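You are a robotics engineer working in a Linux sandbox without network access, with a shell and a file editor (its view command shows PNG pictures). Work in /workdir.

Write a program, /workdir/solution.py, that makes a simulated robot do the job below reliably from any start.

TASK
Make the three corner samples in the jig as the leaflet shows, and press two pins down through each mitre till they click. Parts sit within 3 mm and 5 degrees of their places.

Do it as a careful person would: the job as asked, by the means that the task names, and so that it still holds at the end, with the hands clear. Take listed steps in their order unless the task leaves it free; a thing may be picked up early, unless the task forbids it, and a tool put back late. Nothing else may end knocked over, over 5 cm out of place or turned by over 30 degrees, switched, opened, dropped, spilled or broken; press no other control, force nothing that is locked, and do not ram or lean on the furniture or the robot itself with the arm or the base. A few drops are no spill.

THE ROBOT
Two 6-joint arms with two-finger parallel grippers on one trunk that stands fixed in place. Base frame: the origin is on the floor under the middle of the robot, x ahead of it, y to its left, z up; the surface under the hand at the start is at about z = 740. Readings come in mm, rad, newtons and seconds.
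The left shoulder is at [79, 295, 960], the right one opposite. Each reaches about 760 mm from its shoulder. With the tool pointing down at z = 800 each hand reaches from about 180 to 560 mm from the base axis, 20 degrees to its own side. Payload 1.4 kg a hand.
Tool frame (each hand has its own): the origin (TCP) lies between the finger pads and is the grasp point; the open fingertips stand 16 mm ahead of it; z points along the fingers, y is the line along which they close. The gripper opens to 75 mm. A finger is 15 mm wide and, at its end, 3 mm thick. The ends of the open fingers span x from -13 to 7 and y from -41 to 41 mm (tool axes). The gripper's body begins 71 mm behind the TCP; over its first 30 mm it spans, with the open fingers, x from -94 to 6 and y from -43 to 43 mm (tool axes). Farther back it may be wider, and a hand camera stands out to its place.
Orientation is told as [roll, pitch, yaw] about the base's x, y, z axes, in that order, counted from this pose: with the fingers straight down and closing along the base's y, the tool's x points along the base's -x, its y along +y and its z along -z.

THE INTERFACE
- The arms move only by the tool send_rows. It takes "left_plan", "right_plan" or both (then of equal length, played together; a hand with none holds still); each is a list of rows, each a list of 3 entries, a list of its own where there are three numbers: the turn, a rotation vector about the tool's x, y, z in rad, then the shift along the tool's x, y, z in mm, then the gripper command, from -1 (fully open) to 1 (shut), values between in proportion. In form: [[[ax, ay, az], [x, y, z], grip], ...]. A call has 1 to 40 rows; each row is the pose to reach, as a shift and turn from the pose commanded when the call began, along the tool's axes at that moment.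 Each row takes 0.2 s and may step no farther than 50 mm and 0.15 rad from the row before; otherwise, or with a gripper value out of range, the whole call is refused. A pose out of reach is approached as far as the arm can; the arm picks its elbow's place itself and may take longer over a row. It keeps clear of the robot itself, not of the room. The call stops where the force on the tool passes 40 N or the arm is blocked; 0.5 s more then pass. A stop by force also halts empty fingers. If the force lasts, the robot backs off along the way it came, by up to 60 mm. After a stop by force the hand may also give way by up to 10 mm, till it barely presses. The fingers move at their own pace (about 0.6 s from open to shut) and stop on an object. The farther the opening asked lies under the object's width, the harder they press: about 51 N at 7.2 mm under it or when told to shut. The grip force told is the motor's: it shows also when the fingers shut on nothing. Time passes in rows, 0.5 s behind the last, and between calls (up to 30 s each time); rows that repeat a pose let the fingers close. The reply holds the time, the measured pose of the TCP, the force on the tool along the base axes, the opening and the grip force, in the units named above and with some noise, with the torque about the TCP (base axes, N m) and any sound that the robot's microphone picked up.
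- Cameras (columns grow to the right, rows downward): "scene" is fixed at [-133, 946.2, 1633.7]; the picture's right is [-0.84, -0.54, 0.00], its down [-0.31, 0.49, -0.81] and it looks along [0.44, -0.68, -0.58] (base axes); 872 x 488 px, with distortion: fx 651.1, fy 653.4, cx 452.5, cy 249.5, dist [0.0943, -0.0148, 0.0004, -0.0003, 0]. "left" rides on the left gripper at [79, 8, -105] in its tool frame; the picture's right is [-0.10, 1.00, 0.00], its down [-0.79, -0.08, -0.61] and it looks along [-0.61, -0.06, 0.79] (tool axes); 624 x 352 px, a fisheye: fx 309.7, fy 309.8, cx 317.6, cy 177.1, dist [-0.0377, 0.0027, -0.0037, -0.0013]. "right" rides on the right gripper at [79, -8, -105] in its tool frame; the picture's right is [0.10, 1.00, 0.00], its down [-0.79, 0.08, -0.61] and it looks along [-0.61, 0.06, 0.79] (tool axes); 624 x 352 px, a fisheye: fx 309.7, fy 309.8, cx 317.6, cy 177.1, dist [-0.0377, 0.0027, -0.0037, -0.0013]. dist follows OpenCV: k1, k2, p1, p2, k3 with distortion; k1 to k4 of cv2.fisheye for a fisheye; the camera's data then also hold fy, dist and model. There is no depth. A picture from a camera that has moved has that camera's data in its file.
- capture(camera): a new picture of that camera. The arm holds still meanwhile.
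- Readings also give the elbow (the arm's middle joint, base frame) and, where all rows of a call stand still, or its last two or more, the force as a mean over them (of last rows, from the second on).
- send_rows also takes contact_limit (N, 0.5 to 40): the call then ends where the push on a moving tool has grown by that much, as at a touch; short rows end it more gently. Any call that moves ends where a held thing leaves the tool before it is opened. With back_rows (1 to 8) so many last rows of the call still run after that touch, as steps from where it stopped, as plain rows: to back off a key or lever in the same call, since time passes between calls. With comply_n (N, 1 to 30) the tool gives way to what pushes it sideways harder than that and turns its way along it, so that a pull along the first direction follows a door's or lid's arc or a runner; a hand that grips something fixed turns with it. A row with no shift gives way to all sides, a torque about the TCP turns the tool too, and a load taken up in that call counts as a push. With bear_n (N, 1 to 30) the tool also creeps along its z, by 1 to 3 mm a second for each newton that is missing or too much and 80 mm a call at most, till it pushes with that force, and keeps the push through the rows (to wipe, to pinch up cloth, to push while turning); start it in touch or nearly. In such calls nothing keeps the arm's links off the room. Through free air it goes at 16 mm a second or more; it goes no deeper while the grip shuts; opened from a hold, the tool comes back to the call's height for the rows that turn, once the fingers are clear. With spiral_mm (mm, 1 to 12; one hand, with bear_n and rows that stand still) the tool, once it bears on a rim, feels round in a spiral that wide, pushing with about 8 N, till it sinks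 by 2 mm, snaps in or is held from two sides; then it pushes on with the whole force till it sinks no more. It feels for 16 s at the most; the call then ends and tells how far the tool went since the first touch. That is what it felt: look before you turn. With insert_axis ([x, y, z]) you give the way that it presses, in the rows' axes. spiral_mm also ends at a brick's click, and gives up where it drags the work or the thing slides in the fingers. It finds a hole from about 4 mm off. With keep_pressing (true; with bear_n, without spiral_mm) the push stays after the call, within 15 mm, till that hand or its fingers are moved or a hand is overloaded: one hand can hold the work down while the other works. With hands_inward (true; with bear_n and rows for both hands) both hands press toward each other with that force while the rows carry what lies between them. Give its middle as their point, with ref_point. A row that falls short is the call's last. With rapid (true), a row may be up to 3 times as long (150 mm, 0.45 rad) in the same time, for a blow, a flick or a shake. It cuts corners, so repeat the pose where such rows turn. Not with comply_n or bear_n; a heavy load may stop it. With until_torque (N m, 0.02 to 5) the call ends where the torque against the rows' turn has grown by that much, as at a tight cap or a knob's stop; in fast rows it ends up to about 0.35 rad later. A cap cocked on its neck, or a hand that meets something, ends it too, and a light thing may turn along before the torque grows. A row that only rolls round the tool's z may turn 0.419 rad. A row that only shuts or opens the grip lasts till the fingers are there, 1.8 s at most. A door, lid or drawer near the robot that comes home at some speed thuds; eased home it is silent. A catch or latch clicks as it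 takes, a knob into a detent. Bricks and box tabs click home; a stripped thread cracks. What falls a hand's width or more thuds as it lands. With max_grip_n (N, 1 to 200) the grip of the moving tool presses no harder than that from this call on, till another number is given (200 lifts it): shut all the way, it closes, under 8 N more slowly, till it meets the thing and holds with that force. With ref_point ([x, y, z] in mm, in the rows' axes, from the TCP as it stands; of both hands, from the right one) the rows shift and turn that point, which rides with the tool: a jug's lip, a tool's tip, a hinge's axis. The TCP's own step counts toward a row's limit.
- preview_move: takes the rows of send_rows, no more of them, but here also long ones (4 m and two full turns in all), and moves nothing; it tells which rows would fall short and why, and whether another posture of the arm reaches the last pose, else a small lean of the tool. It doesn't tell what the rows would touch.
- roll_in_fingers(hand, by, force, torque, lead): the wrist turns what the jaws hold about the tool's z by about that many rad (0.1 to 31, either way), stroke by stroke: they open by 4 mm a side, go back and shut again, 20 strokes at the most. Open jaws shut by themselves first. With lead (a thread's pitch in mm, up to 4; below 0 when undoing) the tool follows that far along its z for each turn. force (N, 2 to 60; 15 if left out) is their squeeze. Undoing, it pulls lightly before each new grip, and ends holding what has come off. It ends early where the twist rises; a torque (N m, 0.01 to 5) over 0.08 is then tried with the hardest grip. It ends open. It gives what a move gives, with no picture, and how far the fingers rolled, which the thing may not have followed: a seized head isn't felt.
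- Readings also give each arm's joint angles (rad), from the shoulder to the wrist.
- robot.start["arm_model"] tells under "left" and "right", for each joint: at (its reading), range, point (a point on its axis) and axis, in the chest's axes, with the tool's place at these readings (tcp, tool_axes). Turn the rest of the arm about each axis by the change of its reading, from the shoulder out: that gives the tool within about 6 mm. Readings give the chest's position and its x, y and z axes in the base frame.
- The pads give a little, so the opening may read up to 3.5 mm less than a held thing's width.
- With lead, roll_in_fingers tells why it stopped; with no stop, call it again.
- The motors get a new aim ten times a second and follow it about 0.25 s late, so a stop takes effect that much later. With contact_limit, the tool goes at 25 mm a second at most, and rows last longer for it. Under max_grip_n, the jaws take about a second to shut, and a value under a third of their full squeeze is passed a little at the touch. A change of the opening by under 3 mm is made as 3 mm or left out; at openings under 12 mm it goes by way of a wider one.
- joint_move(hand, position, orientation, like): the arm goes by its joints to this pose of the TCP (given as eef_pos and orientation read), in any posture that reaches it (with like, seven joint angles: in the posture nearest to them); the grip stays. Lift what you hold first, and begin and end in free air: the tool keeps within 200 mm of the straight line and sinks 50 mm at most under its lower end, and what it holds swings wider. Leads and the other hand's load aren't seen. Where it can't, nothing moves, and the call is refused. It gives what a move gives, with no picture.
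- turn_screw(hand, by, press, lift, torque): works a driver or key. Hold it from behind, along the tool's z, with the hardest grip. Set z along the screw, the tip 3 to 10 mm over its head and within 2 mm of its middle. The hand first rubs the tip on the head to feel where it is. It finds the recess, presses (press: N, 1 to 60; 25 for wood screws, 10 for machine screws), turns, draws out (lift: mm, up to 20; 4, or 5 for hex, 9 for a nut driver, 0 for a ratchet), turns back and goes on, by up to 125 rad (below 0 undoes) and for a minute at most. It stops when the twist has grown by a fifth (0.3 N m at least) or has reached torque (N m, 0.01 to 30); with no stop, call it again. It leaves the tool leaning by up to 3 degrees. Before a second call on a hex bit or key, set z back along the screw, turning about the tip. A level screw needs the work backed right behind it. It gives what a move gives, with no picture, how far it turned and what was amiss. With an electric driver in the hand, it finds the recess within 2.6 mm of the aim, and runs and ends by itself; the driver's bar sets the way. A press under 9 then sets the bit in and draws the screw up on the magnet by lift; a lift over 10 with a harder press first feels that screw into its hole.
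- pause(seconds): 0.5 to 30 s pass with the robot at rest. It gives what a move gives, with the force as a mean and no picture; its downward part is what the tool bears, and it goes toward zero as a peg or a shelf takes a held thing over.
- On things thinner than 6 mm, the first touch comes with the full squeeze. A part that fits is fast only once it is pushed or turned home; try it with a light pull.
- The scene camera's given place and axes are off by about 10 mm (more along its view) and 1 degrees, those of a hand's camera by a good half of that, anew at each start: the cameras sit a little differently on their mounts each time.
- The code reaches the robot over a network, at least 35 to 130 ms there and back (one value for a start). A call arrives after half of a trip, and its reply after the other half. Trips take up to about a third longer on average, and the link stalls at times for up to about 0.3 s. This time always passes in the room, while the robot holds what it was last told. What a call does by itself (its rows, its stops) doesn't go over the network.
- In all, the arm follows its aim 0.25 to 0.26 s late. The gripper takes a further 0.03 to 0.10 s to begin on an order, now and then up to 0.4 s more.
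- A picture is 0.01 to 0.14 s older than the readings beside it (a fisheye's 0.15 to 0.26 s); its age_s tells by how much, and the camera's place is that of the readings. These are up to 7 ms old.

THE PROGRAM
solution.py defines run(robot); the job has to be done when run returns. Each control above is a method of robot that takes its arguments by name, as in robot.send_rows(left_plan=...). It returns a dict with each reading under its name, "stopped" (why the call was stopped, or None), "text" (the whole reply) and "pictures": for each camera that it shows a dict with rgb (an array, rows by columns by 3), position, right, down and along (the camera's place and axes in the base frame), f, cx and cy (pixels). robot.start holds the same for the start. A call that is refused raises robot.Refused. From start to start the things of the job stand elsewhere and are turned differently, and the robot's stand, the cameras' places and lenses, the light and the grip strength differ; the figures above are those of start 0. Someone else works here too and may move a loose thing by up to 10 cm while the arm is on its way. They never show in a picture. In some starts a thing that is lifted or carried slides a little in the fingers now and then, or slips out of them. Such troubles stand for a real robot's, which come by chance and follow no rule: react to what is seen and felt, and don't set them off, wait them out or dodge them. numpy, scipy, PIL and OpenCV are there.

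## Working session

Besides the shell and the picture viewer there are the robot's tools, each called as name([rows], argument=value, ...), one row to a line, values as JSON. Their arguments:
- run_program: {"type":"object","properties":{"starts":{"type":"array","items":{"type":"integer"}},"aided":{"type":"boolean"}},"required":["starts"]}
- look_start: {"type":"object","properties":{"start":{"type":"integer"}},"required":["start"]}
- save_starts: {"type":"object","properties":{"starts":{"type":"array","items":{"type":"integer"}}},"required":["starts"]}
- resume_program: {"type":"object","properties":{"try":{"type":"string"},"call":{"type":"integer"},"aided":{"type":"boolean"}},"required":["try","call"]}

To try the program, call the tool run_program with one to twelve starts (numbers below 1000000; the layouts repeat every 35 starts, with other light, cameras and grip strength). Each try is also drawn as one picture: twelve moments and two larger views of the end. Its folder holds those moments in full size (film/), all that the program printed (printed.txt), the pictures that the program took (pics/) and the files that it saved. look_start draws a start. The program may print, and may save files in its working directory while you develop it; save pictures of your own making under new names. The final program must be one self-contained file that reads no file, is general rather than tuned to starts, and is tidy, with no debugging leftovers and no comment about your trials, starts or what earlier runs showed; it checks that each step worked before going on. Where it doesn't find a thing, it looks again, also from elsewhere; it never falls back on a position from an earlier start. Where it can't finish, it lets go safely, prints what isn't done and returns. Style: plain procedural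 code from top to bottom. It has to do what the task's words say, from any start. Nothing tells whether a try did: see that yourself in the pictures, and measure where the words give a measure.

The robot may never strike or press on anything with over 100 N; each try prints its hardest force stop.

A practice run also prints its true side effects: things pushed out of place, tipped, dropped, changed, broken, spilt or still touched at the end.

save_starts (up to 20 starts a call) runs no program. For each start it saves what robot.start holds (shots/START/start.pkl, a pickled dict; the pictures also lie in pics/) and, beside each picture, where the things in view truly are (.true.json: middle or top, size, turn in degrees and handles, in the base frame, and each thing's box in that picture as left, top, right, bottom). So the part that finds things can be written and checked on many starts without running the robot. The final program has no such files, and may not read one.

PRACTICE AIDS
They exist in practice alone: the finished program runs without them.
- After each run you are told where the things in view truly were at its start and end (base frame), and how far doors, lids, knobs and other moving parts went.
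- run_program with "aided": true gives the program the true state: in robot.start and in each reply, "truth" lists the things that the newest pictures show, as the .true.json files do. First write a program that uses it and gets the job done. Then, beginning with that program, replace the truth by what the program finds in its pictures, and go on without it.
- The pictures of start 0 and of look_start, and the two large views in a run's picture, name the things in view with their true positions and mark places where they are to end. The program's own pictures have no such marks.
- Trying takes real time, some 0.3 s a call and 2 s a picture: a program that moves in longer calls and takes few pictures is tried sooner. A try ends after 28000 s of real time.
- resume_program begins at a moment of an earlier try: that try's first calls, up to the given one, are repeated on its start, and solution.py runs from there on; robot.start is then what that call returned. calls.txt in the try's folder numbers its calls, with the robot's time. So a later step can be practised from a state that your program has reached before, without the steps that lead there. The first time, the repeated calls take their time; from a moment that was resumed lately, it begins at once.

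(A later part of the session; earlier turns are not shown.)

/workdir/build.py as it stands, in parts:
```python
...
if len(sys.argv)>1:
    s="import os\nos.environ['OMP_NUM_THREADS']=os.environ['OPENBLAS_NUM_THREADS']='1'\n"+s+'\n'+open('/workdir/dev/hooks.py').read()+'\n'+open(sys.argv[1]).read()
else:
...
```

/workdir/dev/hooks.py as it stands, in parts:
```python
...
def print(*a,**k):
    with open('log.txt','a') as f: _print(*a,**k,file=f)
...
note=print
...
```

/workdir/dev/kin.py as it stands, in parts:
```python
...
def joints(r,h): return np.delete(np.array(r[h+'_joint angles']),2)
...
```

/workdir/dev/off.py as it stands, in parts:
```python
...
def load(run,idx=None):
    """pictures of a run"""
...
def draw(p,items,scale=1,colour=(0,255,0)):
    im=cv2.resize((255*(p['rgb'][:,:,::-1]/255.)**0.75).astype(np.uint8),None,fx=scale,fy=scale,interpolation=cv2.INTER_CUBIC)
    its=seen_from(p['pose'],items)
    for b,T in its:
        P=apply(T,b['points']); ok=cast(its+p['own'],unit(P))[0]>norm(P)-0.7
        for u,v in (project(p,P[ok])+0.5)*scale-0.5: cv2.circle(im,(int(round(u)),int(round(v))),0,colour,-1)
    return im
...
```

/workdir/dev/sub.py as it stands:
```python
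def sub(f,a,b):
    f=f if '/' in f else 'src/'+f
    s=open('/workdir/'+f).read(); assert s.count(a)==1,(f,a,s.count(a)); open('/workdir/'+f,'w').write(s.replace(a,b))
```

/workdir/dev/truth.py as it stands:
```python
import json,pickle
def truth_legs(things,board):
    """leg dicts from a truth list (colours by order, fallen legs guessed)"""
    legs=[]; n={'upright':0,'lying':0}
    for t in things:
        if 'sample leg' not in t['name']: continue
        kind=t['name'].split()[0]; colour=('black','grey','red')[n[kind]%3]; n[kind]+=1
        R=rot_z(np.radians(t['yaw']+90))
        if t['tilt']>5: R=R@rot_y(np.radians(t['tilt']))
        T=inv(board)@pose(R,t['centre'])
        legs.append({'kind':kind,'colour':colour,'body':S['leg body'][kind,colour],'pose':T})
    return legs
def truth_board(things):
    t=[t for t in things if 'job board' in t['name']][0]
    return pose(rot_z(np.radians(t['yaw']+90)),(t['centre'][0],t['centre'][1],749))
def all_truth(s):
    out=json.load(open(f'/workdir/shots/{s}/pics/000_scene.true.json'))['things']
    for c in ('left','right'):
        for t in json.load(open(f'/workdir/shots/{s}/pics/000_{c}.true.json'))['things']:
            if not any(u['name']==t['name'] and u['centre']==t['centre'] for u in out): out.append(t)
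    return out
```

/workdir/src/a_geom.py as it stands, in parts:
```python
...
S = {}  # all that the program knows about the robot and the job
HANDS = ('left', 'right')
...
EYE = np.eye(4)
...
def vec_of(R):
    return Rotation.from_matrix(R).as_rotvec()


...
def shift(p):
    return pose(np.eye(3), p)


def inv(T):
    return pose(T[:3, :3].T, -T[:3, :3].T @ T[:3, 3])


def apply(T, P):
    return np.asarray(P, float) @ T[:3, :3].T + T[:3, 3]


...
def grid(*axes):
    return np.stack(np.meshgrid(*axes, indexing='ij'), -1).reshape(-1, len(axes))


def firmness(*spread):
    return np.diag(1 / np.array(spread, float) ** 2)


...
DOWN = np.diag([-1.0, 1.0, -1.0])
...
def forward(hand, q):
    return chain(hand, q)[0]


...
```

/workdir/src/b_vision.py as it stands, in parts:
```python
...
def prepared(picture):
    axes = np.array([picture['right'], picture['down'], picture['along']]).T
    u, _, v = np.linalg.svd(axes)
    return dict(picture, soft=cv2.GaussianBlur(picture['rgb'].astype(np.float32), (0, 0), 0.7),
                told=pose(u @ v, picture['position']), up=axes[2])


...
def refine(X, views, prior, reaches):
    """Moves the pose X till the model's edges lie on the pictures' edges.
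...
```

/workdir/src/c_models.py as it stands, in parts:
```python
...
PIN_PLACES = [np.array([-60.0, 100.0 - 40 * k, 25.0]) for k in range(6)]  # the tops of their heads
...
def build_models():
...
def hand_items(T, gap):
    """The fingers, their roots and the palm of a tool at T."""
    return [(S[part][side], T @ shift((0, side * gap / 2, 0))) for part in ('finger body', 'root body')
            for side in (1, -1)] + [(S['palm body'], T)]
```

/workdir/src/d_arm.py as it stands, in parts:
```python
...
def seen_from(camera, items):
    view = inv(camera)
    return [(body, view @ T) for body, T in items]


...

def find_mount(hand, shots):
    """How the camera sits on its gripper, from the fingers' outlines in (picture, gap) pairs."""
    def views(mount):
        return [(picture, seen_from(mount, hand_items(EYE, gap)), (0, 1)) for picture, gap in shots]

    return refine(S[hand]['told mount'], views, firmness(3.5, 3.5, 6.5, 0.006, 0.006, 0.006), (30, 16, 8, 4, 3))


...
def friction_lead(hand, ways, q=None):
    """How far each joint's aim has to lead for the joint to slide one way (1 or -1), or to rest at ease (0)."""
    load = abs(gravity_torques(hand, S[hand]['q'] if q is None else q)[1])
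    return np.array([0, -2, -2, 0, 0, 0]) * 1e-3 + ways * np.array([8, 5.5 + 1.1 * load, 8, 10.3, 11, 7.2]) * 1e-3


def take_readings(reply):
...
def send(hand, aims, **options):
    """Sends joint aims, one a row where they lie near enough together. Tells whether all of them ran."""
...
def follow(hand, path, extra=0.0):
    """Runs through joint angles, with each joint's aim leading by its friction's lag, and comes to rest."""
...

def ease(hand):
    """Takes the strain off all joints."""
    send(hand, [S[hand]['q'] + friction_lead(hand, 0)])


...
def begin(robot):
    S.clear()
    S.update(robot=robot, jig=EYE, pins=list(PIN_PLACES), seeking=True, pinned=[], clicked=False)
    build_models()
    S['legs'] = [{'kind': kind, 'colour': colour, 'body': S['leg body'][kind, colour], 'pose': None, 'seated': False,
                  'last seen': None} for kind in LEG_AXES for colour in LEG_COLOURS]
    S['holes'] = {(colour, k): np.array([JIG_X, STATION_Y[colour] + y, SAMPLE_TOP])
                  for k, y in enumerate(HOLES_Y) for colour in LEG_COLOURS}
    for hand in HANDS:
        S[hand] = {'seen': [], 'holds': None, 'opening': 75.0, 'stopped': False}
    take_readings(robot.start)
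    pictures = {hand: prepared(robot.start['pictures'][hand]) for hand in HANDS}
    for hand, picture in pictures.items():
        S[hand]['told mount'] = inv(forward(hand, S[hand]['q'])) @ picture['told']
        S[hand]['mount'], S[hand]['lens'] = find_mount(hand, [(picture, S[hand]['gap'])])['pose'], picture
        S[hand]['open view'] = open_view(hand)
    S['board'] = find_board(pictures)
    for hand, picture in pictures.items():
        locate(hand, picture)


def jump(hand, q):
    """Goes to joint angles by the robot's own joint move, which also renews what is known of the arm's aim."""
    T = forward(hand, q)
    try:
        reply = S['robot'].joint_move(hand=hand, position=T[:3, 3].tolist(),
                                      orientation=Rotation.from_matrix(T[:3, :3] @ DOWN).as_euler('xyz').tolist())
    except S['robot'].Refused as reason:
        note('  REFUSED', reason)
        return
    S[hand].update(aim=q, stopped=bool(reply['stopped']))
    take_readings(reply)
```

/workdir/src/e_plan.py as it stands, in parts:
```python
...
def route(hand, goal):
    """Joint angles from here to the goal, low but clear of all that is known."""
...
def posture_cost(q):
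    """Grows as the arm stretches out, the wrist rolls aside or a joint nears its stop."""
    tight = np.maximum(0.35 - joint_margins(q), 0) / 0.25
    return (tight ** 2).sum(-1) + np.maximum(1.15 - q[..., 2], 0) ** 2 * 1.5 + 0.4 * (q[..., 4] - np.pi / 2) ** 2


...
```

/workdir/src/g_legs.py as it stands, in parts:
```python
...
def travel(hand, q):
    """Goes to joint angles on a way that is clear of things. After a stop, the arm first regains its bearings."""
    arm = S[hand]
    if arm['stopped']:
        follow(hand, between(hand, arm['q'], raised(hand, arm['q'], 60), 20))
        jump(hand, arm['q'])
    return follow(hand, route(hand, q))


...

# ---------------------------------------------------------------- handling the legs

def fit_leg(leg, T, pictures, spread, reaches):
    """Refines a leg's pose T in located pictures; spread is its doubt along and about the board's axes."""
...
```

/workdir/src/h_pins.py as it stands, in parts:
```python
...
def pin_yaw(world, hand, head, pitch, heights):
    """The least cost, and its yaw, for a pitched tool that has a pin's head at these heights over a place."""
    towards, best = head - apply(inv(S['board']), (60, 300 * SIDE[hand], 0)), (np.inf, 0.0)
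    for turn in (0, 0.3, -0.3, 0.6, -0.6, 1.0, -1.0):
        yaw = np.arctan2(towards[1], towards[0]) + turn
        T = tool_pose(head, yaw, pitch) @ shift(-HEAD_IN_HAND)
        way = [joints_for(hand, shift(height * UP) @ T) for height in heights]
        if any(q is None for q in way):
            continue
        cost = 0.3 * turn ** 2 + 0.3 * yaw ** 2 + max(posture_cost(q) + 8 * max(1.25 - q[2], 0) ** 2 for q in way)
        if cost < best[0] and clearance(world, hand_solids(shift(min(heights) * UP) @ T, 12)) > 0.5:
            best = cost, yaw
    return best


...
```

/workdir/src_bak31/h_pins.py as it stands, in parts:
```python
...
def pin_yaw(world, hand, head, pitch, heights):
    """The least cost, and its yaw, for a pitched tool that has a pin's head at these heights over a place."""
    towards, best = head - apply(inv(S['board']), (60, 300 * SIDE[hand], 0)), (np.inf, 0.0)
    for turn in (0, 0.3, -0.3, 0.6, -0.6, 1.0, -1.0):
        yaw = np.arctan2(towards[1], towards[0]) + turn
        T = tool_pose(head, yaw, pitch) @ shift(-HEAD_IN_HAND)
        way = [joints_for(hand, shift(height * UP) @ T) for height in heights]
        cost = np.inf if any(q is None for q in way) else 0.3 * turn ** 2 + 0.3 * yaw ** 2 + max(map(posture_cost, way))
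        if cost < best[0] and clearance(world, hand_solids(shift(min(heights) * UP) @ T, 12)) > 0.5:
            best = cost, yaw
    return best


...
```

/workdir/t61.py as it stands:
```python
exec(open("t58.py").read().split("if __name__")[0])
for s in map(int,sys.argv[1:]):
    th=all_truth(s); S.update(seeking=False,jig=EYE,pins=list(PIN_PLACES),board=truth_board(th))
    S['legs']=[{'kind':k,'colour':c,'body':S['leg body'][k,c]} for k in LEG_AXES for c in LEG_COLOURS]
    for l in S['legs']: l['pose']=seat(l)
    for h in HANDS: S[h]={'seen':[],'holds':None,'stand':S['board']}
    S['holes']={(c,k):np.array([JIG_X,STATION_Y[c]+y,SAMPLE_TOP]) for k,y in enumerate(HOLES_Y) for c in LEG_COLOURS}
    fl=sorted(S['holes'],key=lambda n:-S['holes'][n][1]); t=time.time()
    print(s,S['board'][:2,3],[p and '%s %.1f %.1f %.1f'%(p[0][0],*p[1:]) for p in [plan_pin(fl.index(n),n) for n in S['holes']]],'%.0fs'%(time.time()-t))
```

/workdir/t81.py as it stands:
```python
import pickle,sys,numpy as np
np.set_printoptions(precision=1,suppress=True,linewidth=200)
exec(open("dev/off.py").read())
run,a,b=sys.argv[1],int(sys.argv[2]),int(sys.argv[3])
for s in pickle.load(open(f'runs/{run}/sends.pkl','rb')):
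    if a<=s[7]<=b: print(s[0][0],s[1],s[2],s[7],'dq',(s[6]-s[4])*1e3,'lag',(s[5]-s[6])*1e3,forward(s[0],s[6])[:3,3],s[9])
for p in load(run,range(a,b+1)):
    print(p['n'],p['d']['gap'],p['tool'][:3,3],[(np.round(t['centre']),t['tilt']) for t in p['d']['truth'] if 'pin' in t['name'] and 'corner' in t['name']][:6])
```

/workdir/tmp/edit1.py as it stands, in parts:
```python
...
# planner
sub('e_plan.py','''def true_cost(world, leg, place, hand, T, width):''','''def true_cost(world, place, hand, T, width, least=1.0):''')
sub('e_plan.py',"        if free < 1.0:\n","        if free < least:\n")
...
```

```bash
cd /workdir && cat > tmp/ed.py <<'E'
import sys; sys.path.insert(0,'/workdir/dev')
from sub import sub
sub('d_arm.py','''def jump(hand, q):
    """Goes to joint angles by the robot's own joint move, which also renews what is known of the arm's aim."""
    T = forward(hand, q)
    try:
        reply = S['robot'].joint_move(hand=hand, position=T[:3, 3].tolist(),
                                      orientation=Rotation.from_matrix(T[:3, :3] @ DOWN).as_euler('xyz').tolist())
    except S['robot'].Refused as reason:
        note('  REFUSED', reason)
        return
    S[hand].update(aim=q, stopped=bool(reply['stopped']))
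    take_readings(reply)''','@@@')
s=open('/workdir/src/d_arm.py').read().replace('\n\n@@@','').rstrip('\n')+'\n'; open('/workdir/src/d_arm.py','w').write(s)
sub('d_arm.py','''def ease(hand):
    """Takes the strain off all joints."""
    send(hand, [S[hand]['q'] + friction_lead(hand, 0)])
''','''def jump(hand, q):
    """Goes to joint angles by the robot's own joint move."""
    T = forward(hand, q)
    try:
        reply = S['robot'].joint_move(hand=hand, position=T[:3, 3].tolist(), like=np.insert(q, 2, 0).tolist(),
                                      orientation=Rotation.from_matrix(T[:3, :3] @ DOWN).as_euler('xyz').tolist())
    except S['robot'].Refused:
        note('  REFUSED', sys.exc_info()[1])
        send(hand, [q])
        return
    take_readings(reply)
    note('  STOP jump', hand, reply['stopped']) if reply['stopped'] else None
    S[hand].update(aim=S[hand]['q'] if reply['stopped'] else q, stopped=bool(reply['stopped']))


def ease(hand):
    """Takes the strain off all joints."""
    send(hand, [S[hand]['q'] + friction_lead(hand, 0)])


def rest(hand):
    """Eases an arm in free air. Rows only add to the last aim, so their errors add up; a joint move sets the aim anew."""
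    jump(hand, S[hand]['q'] + friction_lead(hand, 0))
''')
sub('e_plan.py','''        jump(hand, arm['q'])
    return follow(hand, route(hand, q))
''','''        rest(hand)
    went = follow(hand, route(hand, q))
    rest(hand)
    return went
''')
sub('h_pins.py',"max(posture_cost(q) + 8 * max(1.25 - q[2], 0) ** 2 for q in way)","max(map(posture_cost, way))")
E
python tmp/ed.py && tail -25 src/d_arm.py && python t61.py 15 2 0 3 4 6 11 16 12 14
```

```text
Traceback (most recent call last):
  File "/workdir/tmp/ed.py", line 42, in <module>
    sub('e_plan.py','''        jump(hand, arm['q'])
    ~~~^^^^^^^^^^^^^^^^^^^^^^^^^^^^^^^^^^^^^^^^^^^^
  File "/workdir/dev/sub.py", line 3, in sub
    s=open('/workdir/'+f).read(); assert s.count(a)==1,(f,a,s.count(a)); open('/workdir/'+f,'w').write(s.replace(a,b))
                                         ^^^^^^^^^^^^^
AssertionError: ('src/e_plan.py', "        jump(hand, arm['q'])\n    return follow(hand, route(hand, q))\n", 0)
```

```bash
cd /workdir && cat > tmp/ed.py <<'E'
import sys; sys.path.insert(0,'/workdir/dev')
from sub import sub
sub('e_plan.py','''        jump(hand, arm['q'])
''','''        rest(hand)
''') if "jump(hand, arm['q'])" in open('/workdir/src/e_plan.py').read() else print('no jump')
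print(open('/workdir/src/e_plan.py').read()[-1400:])
E
python tmp/ed.py; grep -n "def travel" -A9 src/*.py | cat -A | cut -c1-150
```

```text
no jump
 grasps['width'][g]) - 0.25
            checked |= unchecked
        if len(columns) and total < np.inf:
            k, g = divmod(columns[moves[0][1]], count)
            found = {'hand': HANDS[k], 'grasp': grasps['pose'][g], 'width': grasps['width'][g], 'from': places[moves[0][0]],
                     'to': places[moves[0][2]], 'cost': total, 'moves': len(moves), 'checked': len(checked)}
            if total < 2 * MOVE_COST + 2.5 or by_rests:
                break
    return found


def destination(hand, wanted):
    """The wanted place if the leg, as it now sits in the fingers, can be put there; else the best other one, if any."""
    arm, leg, world = S[hand], S[hand]['holds'], obstacles()
    grasp = {'pose': inv(arm['grasp'])[None], 'width': np.array([arm['width']]), 'cost': np.zeros(1)}

    def cost(place):
        return true_cost(world, place, hand, place['pose'] @ grasp['pose'][0], arm['width'], -1.5)

    if wanted and cost(wanted) < np.inf:
        return wanted
    note('  other destination')
    places = seat_places(leg) * bool(wanted and 'seat' in wanted)
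    places += [dict(place, cost=20.0) for place in resting_places(leg, world, (tool_now(hand) @ arm['grasp'])[:3, :3])]
    rough = [rough_costs(place, grasp)[HANDS.index(hand)] for place in places]
    return next((places[k] for k in np.argsort(rough) if rough[k] < np.inf and cost(places[k]) < np.inf), None)

src/g_legs.py:5:def travel(hand, q):$
src/g_legs.py-6-    """Goes to joint angles on a way that is clear of things. After a stop, the arm first regains its bearings."""$
src/g_legs.py-7-    arm = S[hand]$
src/g_legs.py-8-    if arm['stopped']:$
src/g_legs.py-9-        follow(hand, between(hand, arm['q'], raised(hand, arm['q'], 60), 20))$
src/g_legs.py-10-        jump(hand, arm['q'])$
src/g_legs.py-11-    return follow(hand, route(hand, q))$
src/g_legs.py-12-$
src/g_legs.py-13-$
src/g_legs.py-14-def move_to(hand, T):$
```

```bash
cd /workdir && cat > tmp/ed.py <<'E'
import sys; sys.path.insert(0,'/workdir/dev')
from sub import sub
g=open('/workdir/src/g_legs.py').read(); k=g.index('\n\n# ---------------------------------------------------------------- handling the legs')
open('/workdir/src/e_plan.py','a').write(g[:k].rstrip('\n')+'\n'); open('/workdir/src/g_legs.py','w').write(g[k:])
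sub('e_plan.py','''        jump(hand, arm['q'])
    return follow(hand, route(hand, q))
''','''        rest(hand)
    went = follow(hand, route(hand, q))
    rest(hand)
    return went
''')
sub('h_pins.py',"max(posture_cost(q) + 8 * max(1.25 - q[2], 0) ** 2 for q in way)","max(map(posture_cost, way))")
E
python tmp/ed.py; python t61.py 15 2 0 3 4 6 11 16 12 14; grep -A12 "pin ('red', 0)" runs/033_start179/log.txt | cut -c1-200
```

```text
15 [380. -32.] ['r 0.1 0.4 0.2', 'l 0.3 -0.6 -0.3', 'l 0.1 -0.1 -0.1', 'r 0.1 0.6 0.1', 'r 0.3 0.5 0.4', 'l 0.1 -0.5 -0.1'] 0s
2 [430. -82.] ['r 0.2 0.2 0.3', 'r 0.3 0.4 0.2', 'l 0.3 -0.4 -0.2', 'r 0.2 0.1 0.3', 'r 0.3 0.3 0.2', 'l 0.3 -0.5 -0.2'] 0s
0 [480.  68.] ['r 0.5 0.4 0.5', 'l 0.4 -0.2 -0.4', 'l 0.3 -0.1 -0.1', 'r 0.5 0.3 0.5', 'l 0.4 -0.3 -0.4', 'l 0.3 -0.1 -0.2'] 0s
3 [ 530. -132.] ['r 0.4 0.3 0.2', 'r 0.6 0.1 0.4', 'l 0.6 -0.4 -0.5', 'r 0.4 0.2 0.1', 'r 0.5 0.3 0.4', 'l 0.6 -0.4 -0.5'] 0s
4 [530.  68.] ['r 0.7 0.3 0.5', 'l 0.5 -0.2 -0.3', 'l 0.4 -0.3 -0.1', 'r 0.6 0.3 0.5', 'l 0.5 -0.3 -0.4', 'l 0.4 -0.1 -0.1'] 1s
6 [530.  18.] ['r 0.6 0.3 0.4', 'l 0.6 -0.3 -0.4', 'l 0.5 -0.1 -0.2', 'r 0.6 0.2 0.4', 'l 0.6 -0.3 -0.4', 'l 0.5 -0.2 -0.2'] 1s
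11 [530. -32.] ['r 0.5 0.2 0.3', 'l 0.7 -0.4 -0.5', 'l 0.5 -0.2 -0.3', 'r 0.5 0.1 0.3', 'l 0.7 -0.4 -0.5', 'l 0.5 -0.3 -0.3'] 1s
16 [530.  68.] ['r 0.7 0.3 0.5', 'l 0.5 -0.2 -0.3', 'l 0.4 -0.3 -0.1', 'r 0.6 0.3 0.5', 'l 0.5 -0.3 -0.4', 'l 0.4 -0.1 -0.1'] 1s
12 [580. -32.] ['r 0.7 0.1 0.3', 'l 0.8 -0.3 -0.5', 'l 0.7 -0.2 -0.3', 'r 0.7 0.4 0.3', 'l 0.8 -0.4 -0.5', 'l 0.7 -0.2 -0.3'] 1s
14 [580.  68.] ['r 0.8 0.3 0.5', 'l 0.7 -0.1 -0.3', 'l 0.6 -0.3 -0.1', 'r 0.8 0.2 0.4', 'l 0.7 -0.2 -0.3', 'l 0.6 -0.4 -0.1'] 1s
pin ('red', 0) ('right', array([0.8 , 0.35, 0.5 ])) t 1355 
  take 4 gap 14.0 [ 1.65  0.32 11.98]
  take 4 gap 14.0 [ 1.5   0.29 11.09]
  take 4 gap 14.0 [-0.26  0.22 10.69]
pin ('black', 0) ('left', array([ 0.5 , -0.3 , -0.11])) t 1409 
  take 0 gap 2.5 [ 2.2   0.19 11.98]
    tip 178 [-2.36  0.44] 26
    hole 179 [-0.15 -0.16] 0.25 [-0.13 -0.14]
    hole 180 [-0.16 -0.15] 0.28 [-0.27 -0.27]
   aimed 1 180 [ 0.1  -0.19] [0. 0. 0.] | [ 0.6  0.  30. ] t4
   dip 181 [-0.97  0.36 -3.4 ] [ 0.4 -0.3 -0.1] | [-1.4  0.  22. ] t5
   dip 182 [-1.41  0.39 -4.97] [1.4 0.7 1.7] | [-1.4  0.  20. ] t5
   sink 0 [-0.9  -0.39 17.52] [ 2.1 -0.3  2. ] | [-1.4 -1.  18. ] t4
```

```bash
cd /workdir && cat ov.py | head -30; python t81.py 033_start179 165 168 | cut -c1-220; python ov.py 3 3 220,130,400,290 plain 033_start179:166,167,169,171,172,177
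```

```text
# ov.py cols scale run[:idx,idx..] ... : pictures (upright) with the believed model drawn on
exec(open('/workdir/dev/off.py').read())
cols=int(sys.argv[1]); sc=float(sys.argv[2]); ims=[]; crop=None; plain=False
for a in sys.argv[3:]:
    if a=='plain': plain=True; continue
    if a=='lines': plain=False; continue
    if ':' not in a: crop=list(map(int,a.split(','))); continue
    run,idx=a.split(':'); run=os.path.basename(glob.glob('/workdir/runs/'+run+'*')[0]) if '_' in run else run
    for n in map(int,idx.split(',')):
        p=load(run,[n])[0]; d=p['d']
        items=[(S['board body'],EYE),(S['jig body'],EYE)]+[(S['leg body'][k,c],T) for k,c,T in d['legs'] if T is not None]
        if d['holds']: items.append((S['leg body'][d['holds']],p['tool']@d['grasp'])); p['own']=p['own'][:-1]
        im=draw(p,[] if plain else items,sc)[::-1,::-1]
        if crop: im=im[int(crop[1]*sc):int(crop[3]*sc),int(crop[0]*sc):int(crop[2]*sc)]
        im=np.ascontiguousarray(im); cv2.putText(im,'%s %d'%(run[-3:],n),(3,14),0,0.5,(0,255,255),1); ims.append(im)
h=max(i.shape[0] for i in ims); w=max(i.shape[1] for i in ims); M=np.zeros(((len(ims)+cols-1)//cols*h,cols*w,3),np.uint8)
for k,i in enumerate(ims): M[k//cols*h:k//cols*h+i.shape[0],k%cols*w:k%cols*w+i.shape[1]]=i
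cv2.imwrite('/workdir/tmp/o.png',M)
l follow 27 165 dq [-951.9  -681.92  530.52  431.6   205.17  519.37] lag [-6.98 -7.78 -0.73 20.75 10.49  7.93] [ 250.49  430.75 1019.27] [1.52 0.86 0.68]
r follow 34 165 dq [ 1297.11   612.01   176.16 -1589.72   240.67   411.5 ] lag [  4.41  16.38   2.94 -11.18   9.     2.93] [470.84  14.2  826.4 ] [-0.32 -0.18  0.85]
r follow 4 166 dq [ -0.58  72.92  21.13 -97.58   0.    -2.65] lag [-8.98 16.5   2.65 -7.89  0.   -6.45] [471.66  14.36 796.9 ] [ 0.1  0.2 -0.4]
r set_gap 4 168 dq [ 0.    0.59  3.71 -4.33  0.    0.  ] lag [-8.98 15.91 -1.06 -3.56  0.   -6.45] [471.2   13.97 796.01] [0.25 0.62 0.23]
r set_gap 4 168 dq [-0.37  0.05  0.04  0.    0.    0.  ] lag [-8.61 15.87 -1.1  -3.56  0.   -6.45] [471.3   13.8  795.97] [-0.12 -0.14  0.55]
r follow 6 168 dq [  0.   -50.34 -15.36  69.18   0.     0.  ] lag [  0.   -20.53 -16.37  16.54   0.     0.  ] [471.07  13.61 816.26] [ 0.4  0.4 -1. ]
r follow 4 168 dq [  0.   -14.59 -15.5   39.92   0.     0.  ] lag [  0.   -24.6   -7.82   2.16   0.     0.  ] [470.8   13.38 823.14] [ 0.11  0.19 -1.04]
165 74.5 [-30.84  53.39 170.27] [(array([470., 168., 761.]), 2), (array([470., 128., 761.]), 2), (array([470.,  88., 761.]), 2), (array([470.,  48., 761.]), 2)]
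166 14.0 [-68.42 -62.15  63.91] [(array([470., 168., 761.]), 2), (array([470., 128., 761.]), 2), (array([470.,  88., 761.]), 2), (array([470.,  48., 761.]), 2), (array([470.,   8., 761.]), 2), (array([470., -32., 761.]),
167 14.0 [-66.93 -62.83  34.54] [(array([470., 168., 761.]), 2), (array([470., 128., 761.]), 2), (array([470.,  88., 761.]), 2), (array([470.,  48., 761.]), 2), (array([470.,   8., 761.]), 2), (array([470., -32., 761.]),
168 14.0 [-66.9  -62.87  34.52] [(array([470., 168., 761.]), 2), (array([470., 128., 761.]), 2), (array([470.,  88., 761.]), 2), (array([470.,  48., 761.]), 2), (array([470.,   8., 761.]), 2), (array([470., -32., 761.]),
```

View /workdir/tmp/o.png

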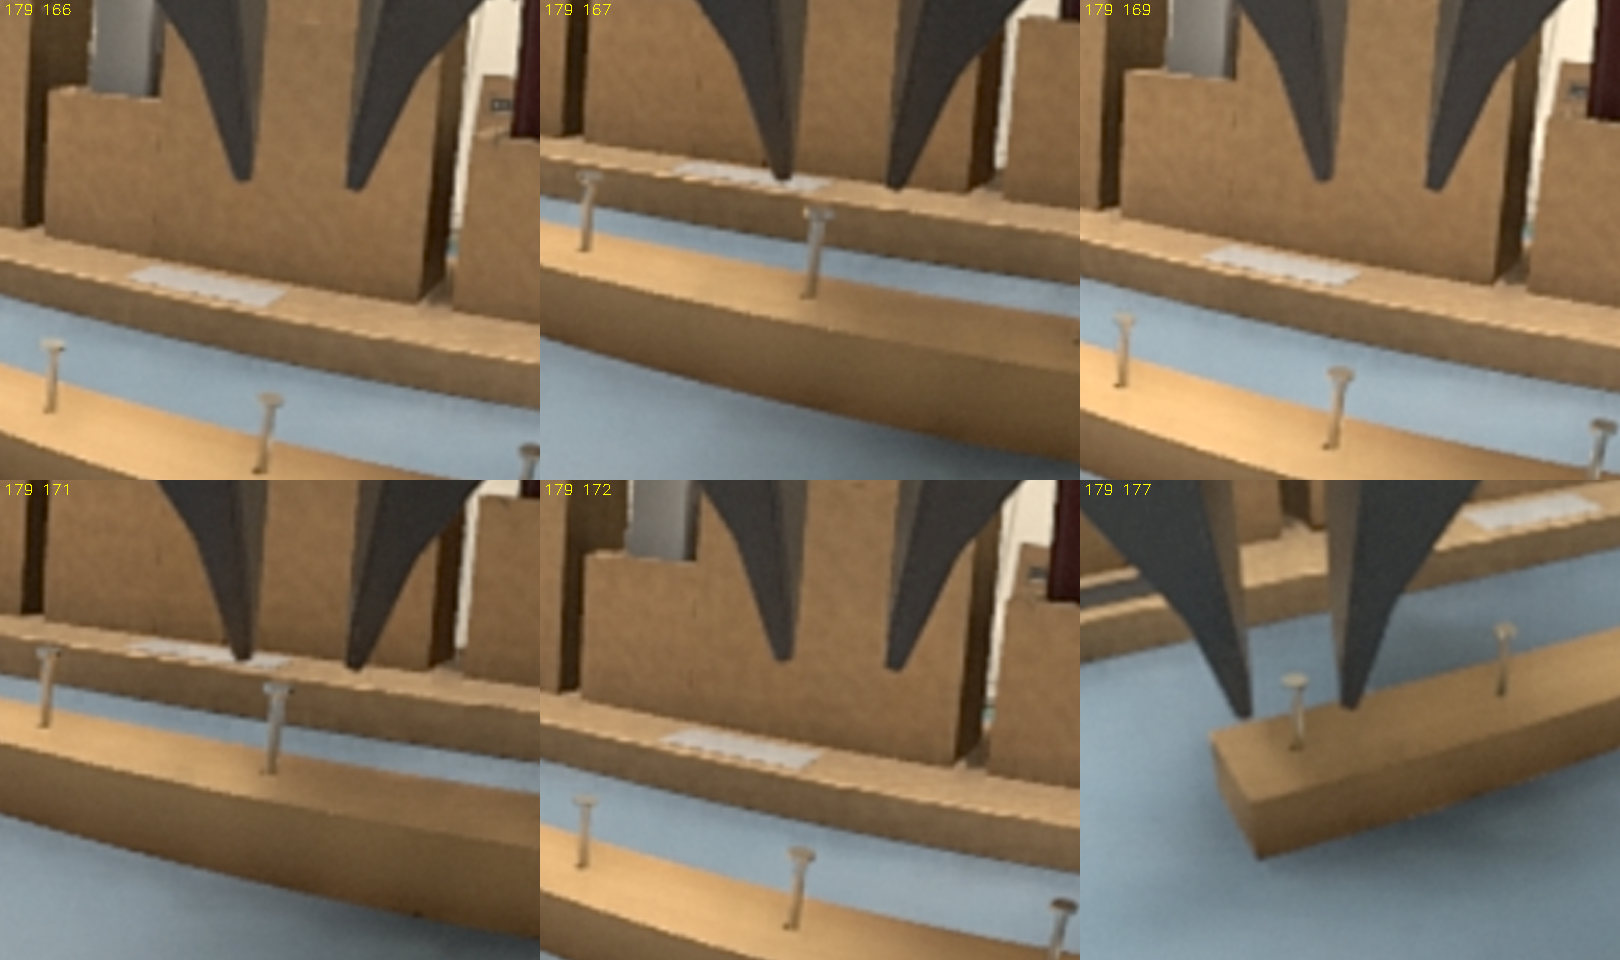

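```bash
cd /workdir && cat > t83.py <<'E'
exec(open('/workdir/dev/off.py').read())
ims=[]
for a in sys.argv[1:]:
  run,idx=a.split(':')
  for n in map(int,idx.split(',')):
    p=load(run,[n])[0]; d=p['d']; print(n,p['located'],'%.2f %d'%(p['fit']['score'],p['fit']['due']),d['mount'][:3,3],vec_of(d['mount'][:3,:3]))
    items=[(S['board body'],EYE),(S['jig body'],EYE)]+hand_items(p['tool'],d['gap'])[:2]+[(S['pin body'],shift(t)) for t in PIN_PLACES]
    p['own']=[]; im=draw(p,items,2)[::-1,::-1][100:650,200:1050]; ims.append(np.ascontiguousarray(im))
cv2.imwrite('tmp/o.png',np.hstack(ims))
E
python t83.py 033_start179:167,177
```

```text
167 True 0.60 415 [ 73.32  -4.77 -97.79] [-0.53 -0.48  1.42]
177 True 0.60 549 [  85.59    1.31 -113.5 ] [-0.49 -0.55  1.61]
```

View /workdir/tmp/o.png

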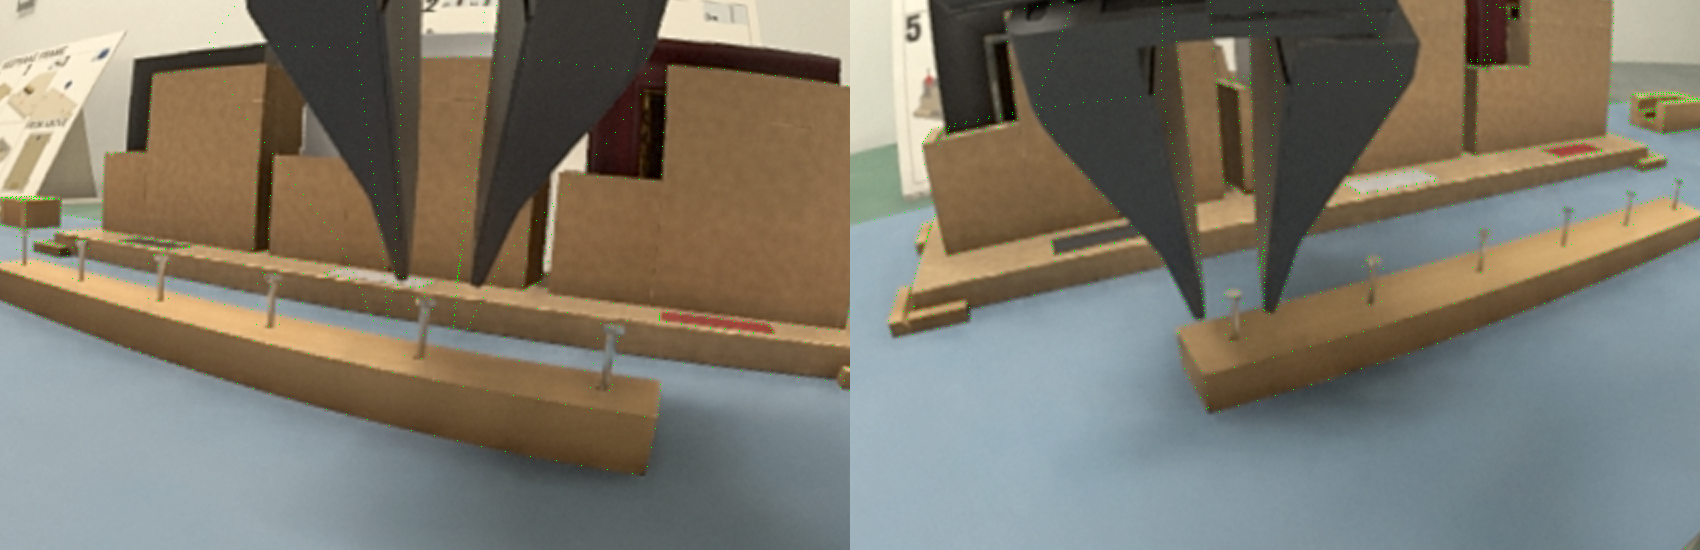

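```bash
cd /workdir && cat > t84.py <<'E'
exec(open('/workdir/dev/off.py').read()); build_models()
for run in sys.argv[1:]:
  ds=[pickle.load(open(f,'rb')) for f in sorted(glob.glob(f'runs/{run}/c[0-9][0-9][0-9].pkl'))[:260]]
  for hand in HANDS:
    mine=[d for d in ds if d['hand']==hand]; d0=mine[0]; p0=prepared(d0['pic']); used=d0['mount']
    S[hand]={'told mount':inv(forward(hand,d0['q']))@p0['told']}
    f0=find_mount(hand,[(p0,d0['gap'])])
    opened=[d for d in mine if d['gap']>70][:6]; mid=[d for d in mine if 10<d['gap']<50 and not d['holds']]; mid=mid[::max(len(mid)//6,1)][:6]
    f1=find_mount(hand,[(prepared(d['pic']),d['gap']) for d in opened])
    f2=find_mount(hand,[(prepared(d['pic']),d['gap']) for d in opened+mid])
    tip=lambda M: apply(M@inv(f2['pose']),(1.5,0,11.5))-(1.5,0,11.5)
    print(run[-3:],hand[0],'first %.2f'%f0['score'],tip(used),'open %.2f'%f1['score'],tip(f1['pose']),'all %.2f'%f2['score'],len(mid),'told',tip(S[hand]['told mount']),flush=True)
E
python t84.py $(ls runs | grep ^033)
```

```text
175 l first 0.49 [0.05 0.21 0.01] open 0.54 [ 0.02  0.03 -0.05] all 0.51 6 told [-6.64  2.65  4.09]
175 r first 0.48 [-0.25  0.04  0.09] open 0.49 [-0.02 -0.   -0.11] all 0.46 6 told [ 6.4  -1.54  3.14]
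176 l first 0.50 [ 0.04  0.22 -0.07] open 0.55 [ 0.01  0.07 -0.05] all 0.52 6 told [ 4.59  2.02 -9.01]
176 r first 0.52 [ 0.11  0.01 -0.1 ] open 0.51 [ 0.03  0.01 -0.08] all 0.50 6 told [ 8.11 -3.59 -6.48]
178 l first 0.52 [-0.14  0.07  0.03] open 0.58 [-0.06  0.05 -0.03] all 0.56 6 told [-5.96 -1.11  7.75]
178 r first 0.56 [ 0.04 -0.05 -0.11] open 0.52 [ 0.02 -0.05 -0.06] all 0.49 6 told [-9.14  0.7   2.02]
179 l first 0.54 [-0.16 -0.06 -0.07] open 0.55 [-0.02 -0.   -0.08] all 0.54 6 told [-6.98  6.78  7.33]
179 r first 0.20 [-13.63  -3.11   2.96] open 0.54 [ 0.01 -0.01 -0.11] all 0.55 6 told [-7.76 -6.41 -4.6 ]
181 l first 0.51 [-0.1  -0.07 -0.17] open 0.55 [-0.01 -0.03 -0.06] all 0.55 6 told [-0.89  2.75 -2.85]
181 r first 0.57 [-0.1   0.05 -0.05] open 0.54 [-0.01  0.03 -0.12] all 0.52 6 told [ 5.32 -6.89  1.82]
183 l first 0.48 [ 0.12  0.11 -0.07] open 0.53 [ 0.    0.08 -0.08] all 0.51 6 told [ 4.75 -7.73 -7.92]
183 r first 0.54 [ 0.06 -0.13  0.01] open 0.53 [-0.01 -0.09 -0.05] all 0.52 6 told [-4.48  0.01  3.49]
184 l first 0.56 [-0.03 -0.06 -0.1 ] open 0.54 [ 0.04 -0.02 -0.11] all 0.52 6 told [-2.84  1.94 -0.19]
184 r first 0.52 [-0.04  0.15 -0.1 ] open 0.53 [ 0.06  0.06 -0.07] all 0.50 6 told [-6.31 -3.44  9.05]
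186 l first 0.52 [-0.11  0.11 -0.1 ] open 0.56 [ 0.03  0.04 -0.06] all 0.53 6 told [ 2.89 -4.89 -0.04]
186 r first 0.57 [ 0.09 -0.02 -0.06] open 0.55 [ 0.08  0.   -0.12] all 0.52 6 told [0.87 0.27 9.71]
188 l first 0.51 [-0.03  0.09 -0.18] open 0.56 [ 0.01  0.07 -0.06] all 0.53 6 told [  1.69  -8.25 -10.7 ]
188 r first 0.52 [-0.15  0.04 -0.04] open 0.51 [-0.04  0.02 -0.1 ] all 0.49 6 told [-5.14  4.2   5.26]
190 l first 0.49 [ 0.13  0.14 -0.05] open 0.52 [ 0.02  0.05 -0.04] all 0.50 6 told [-0.11  3.48  4.03]
190 r first 0.51 [-0.26 -0.12 -0.04] open 0.54 [-0.05 -0.06 -0.04] all 0.48 6 told [3.53 1.28 2.15]
191 l first 0.55 [-0.14 -0.02 -0.04] open 0.55 [-0.02 -0.03 -0.05] all 0.53 6 told [-0.04  1.97 -6.08]
191 r first 0.54 [-0.03  0.02 -0.1 ] open 0.52 [-0.02 -0.01  0.03] all 0.49 6 told [-4.44 -1.77 -3.84]
193 l first 0.55 [ 0.04 -0.04 -0.04] open 0.56 [-0.01  0.02 -0.07] all 0.55 6 told [ 3.37 -0.23 -1.9 ]
193 r first 0.56 [-0.07 -0.08  0.  ] open 0.50 [-0.   -0.06 -0.06] all 0.49 6 told [ 1.64 -3.29  0.72]
```

```bash
cd /workdir && cat > t85.py <<'E'
exec(open('/workdir/dev/off.py').read()); build_models()
def fm(hand,shots,x):
    def views(mount): return [(picture, seen_from(mount, hand_items(EYE, gap)), (0, 1)) for picture, gap in shots]
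    return refine(shift(x)@S[hand]['told mount'], views, firmness(3.5, 3.5, 6.5, 0.006, 0.006, 0.006), (30, 16, 8, 4, 3))
for run in sorted(glob.glob('runs/0[23]*')):
  if not os.path.exists(run+'/c002.pkl'): continue
  for n in (1,2):
    d=pickle.load(open(run+'/c%03d.pkl'%n,'rb')); hand=d['hand']
    if d['gap']<70: continue
    p=prepared(d['pic']); S[hand]={'told mount':inv(forward(hand,d['q']))@p['told']}
    f=fm(hand,[(p,d['gap'])],(0,0,0))
    if f['score']<0.45:
        print(run,hand,'%.2f'%f['score'],['%.2f'%fm(hand,[(p,d['gap'])],x)['score'] for x in grid([-5,5],[-4,4],[-5,5])],flush=True)
        cv2.imwrite('tmp/o.png',p['rgb'][::-1,::-1,::-1])
E
python t85.py
```

```text
runs/033_start179 right 0.20 ['0.07', '0.09', '0.17', '0.19', '0.13', '0.53', '0.52', '0.53']
```

```bash
cd /workdir && cat > tmp/ed.py <<'E'
import sys; sys.path.insert(0,'/workdir/dev')
from sub import sub
sub('d_arm.py','''def find_mount(hand, shots):
    """How the camera sits on its gripper, from the fingers' outlines in (picture, gap) pairs."""
    def views(mount):
        return [(picture, seen_from(mount, hand_items(EYE, gap)), (0, 1)) for picture, gap in shots]

    return refine(S[hand]['told mount'], views, firmness(3.5, 3.5, 6.5, 0.006, 0.006, 0.006), (30, 16, 8, 4, 3))
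''','''def find_mount(hand, picture):
    """How the camera truly sits on its gripper, from the fingers' outlines in its picture."""
    def views(mount):
        return [(picture, seen_from(mount, hand_items(EYE, S[hand]['gap'])), (0, 1))]

    told, fits = inv(forward(hand, S[hand]['q'])) @ picture['told'], []
    for step in sorted(grid([0, -6, 6], [0, -5, 5], [0, -6, 6]).tolist(), key=np.linalg.norm):
        fits.append(refine(shift(step) @ told, views, firmness(3.5, 3.5, 6.5, 0.006, 0.006, 0.006), (30, 16, 8, 4, 3)))
        if fits[-1]['score'] > 0.44:
            break
    return max(fits, key=lambda fit: fit['score'])['pose']
''')
sub('d_arm.py','''        S[hand]['told mount'] = inv(forward(hand, S[hand]['q'])) @ picture['told']
        S[hand]['mount'], S[hand]['lens'] = find_mount(hand, [(picture, S[hand]['gap'])])['pose'], picture
''','''        S[hand]['mount'], S[hand]['lens'] = find_mount(hand, picture), picture
''')
E
python tmp/ed.py; cat > t85.py <<'E'
exec(open('/workdir/dev/off.py').read()); build_models()
d=pickle.load(open('runs/033_start179/c002.pkl','rb')); hand=d['hand']; S[hand]={'q':d['q'],'gap':d['gap']}; t=time.time()
M=find_mount(hand,prepared(d['pic'])); print(M[:3,3],d['mount'][:3,3],time.time()-t)
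E
python t85.py; grep -n "upright\|lying" runs/033_start179/log.txt | cut -c1-150 | head -40
```

```text
[  86.78   -1.68 -100.99] [ 73.32  -4.77 -97.79] 0.1788649559020996
2:upright red t 59 left n2 c8.5 w18 skew0.0 from [-85. 416.  61.] [ 0.  0. -1.] to [-121.  121.   61.] [-0.  0. -1.] rest
11:upright red t 106 right n1 c5.4 w30 skew0.0 from [-122.  116.   65.] [ 0.32  0.56 -0.76] to [ 56. -90. 111.] [ 0.64  0.   -0.77] seat0.6
15: found 1 25 missing [('upright', 'red')]
17:upright red t 166 right n1 c5.4 w30 skew0.0 from [-120.  115.   69.] [ 0.4   0.5  -0.77] to [ 56. -90. 111.] [ 0.64  0.   -0.77] seat0.6
21: found 1 33 missing [('upright', 'red')]
23:upright red t 233 right n1 c5.5 w30 skew0.0 from [-115.  116.   69.] [ 0.47  0.43 -0.77] to [ 56. -90. 111.] [ 0.64  0.   -0.77] seat0.6
27: found 1 41 missing [('upright', 'red')]
28: found 1 43 missing [('upright', 'red')]
30:upright red t 332 right n1 c5.5 w30 skew0.0 from [-112.  113.   69.] [ 0.51  0.39 -0.77] to [ 56. -90. 111.] [ 0.64  0.   -0.77] seat0.6
34: found 1 51 missing [('upright', 'red')]
35: found 1 53 missing [('upright', 'red')]
37:upright red t 432 right n1 c5.5 w30 skew0.0 from [-109.  110.   69.] [ 0.57  0.31 -0.77] to [ 56. -90. 111.] [ 0.64  0.   -0.77] seat0.6
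42:upright red t 492 right n1 c5.6 w30 skew0.0 from [-107.  108.   69.] [ 0.6   0.22 -0.77] to [ 56. -90. 111.] [ 0.64  0.   -0.77] seat0.6
47:upright red t 548 right n1 c5.7 w30 skew0.0 from [-106.  106.   67.] [ 0.75  0.15 -0.64] to [ 54. -90. 110.] [ 0.77  0.   -0.64] seat0.6
51:upright grey t 579 left n2 c8.2 w18 skew0.0 from [-97. 174.  61.] [ 0. -0. -1.] to [-30. 242.  61.] [ 0.  0. -1.] rest
59:upright grey t 620 left n1 c5.2 w30 skew0.0 from [-38. 240.  70.] [ 0.5   0.   -0.87] to [ 53.  35. 112.] [ 0.5   0.   -0.87] seat0.6
71:upright black t 656 left n2 c9.5 w18 skew0.0 from [152. 278.  57.] [ 0.66 -0.4  -0.64] to [-40. 240.  57.] [ 0.77 -0.   -0.64] rest
79:upright black t 682 left n1 c5.2 w30 skew0.0 from [-29. 232.  70.] [ 0.    0.5  -0.87] to [ 53. 160. 112.] [ 0.5   0.   -0.87] seat0.6
91:upright red t 750 left n1 c5.7 w30 skew0.0 from [-104.  104.   67.] [ 0.76  0.05 -0.64] to [ 54. -90. 110.] [ 0.77  0.   -0.64] seat0.6
103:lying red t 800 right n1 c12.3 w18 skew5.1 from [ 144. -276.   33.] [ 0.44  0.5  -0.74] to [  56. -152.  122.] [ 0.11  0.64 -0.76] seat1.7
120:lying grey t 844 left n1 c6.0 w18 skew0.0 from [-140.   52.   34.] [ 0.33  0.37 -0.87] to [ 57.   6. 122.] [ 0.08 -0.5  -0.86] seat1.2
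136:lying grey t 900 left n1 c12.6 w18 skew5.1 from [ 61.  36. 116.] [ 0.22 -0.61 -0.76] to [ 56.  37. 122.] [ 0.11 -0.64 -0.76] seat1.7
140: found 1 124 missing [('lying', 'grey')]
141: found 1 126 missing [('lying', 'grey')]
142: found 0.7 128 missing [('lying', 'grey')]
143: found 0.5 132 missing [('lying', 'grey')]
144: found 0.2 136 missing [('lying', 'grey')]
145: found 0 140 missing [('lying', 'grey')]
147:lying grey t 1173 None
148:lying black t 1173 right n2 c11.4 w18 skew0.0 from [ 129. -394.   24.] [ 0.42  0.64 -0.64] to [-135.   97.   24.] [ 0.42  0.64 -0.64] rest
159:lying black t 1274 left n2 c11.7 w18 skew0.0 from [-117. -150.   22.] [ 0.   -0.64 -0.77] to [-120.  233.   57.] [ 0.    0.77 -0.64] rest
167:lying black t 1308 left n1 c7.5 w18 skew0.0 from [-119.  259.   57.] [-0.01 -0.77 -0.64] to [ 56. 132. 122.] [ 0.11 -0.64 -0.76] seat1.7
182:lying grey t 1355 None
285:Not done: the grey lying leg is not in the jig; the red sample's outer pin is not home; the grey sample's outer pin is not home; the red sample's 
```

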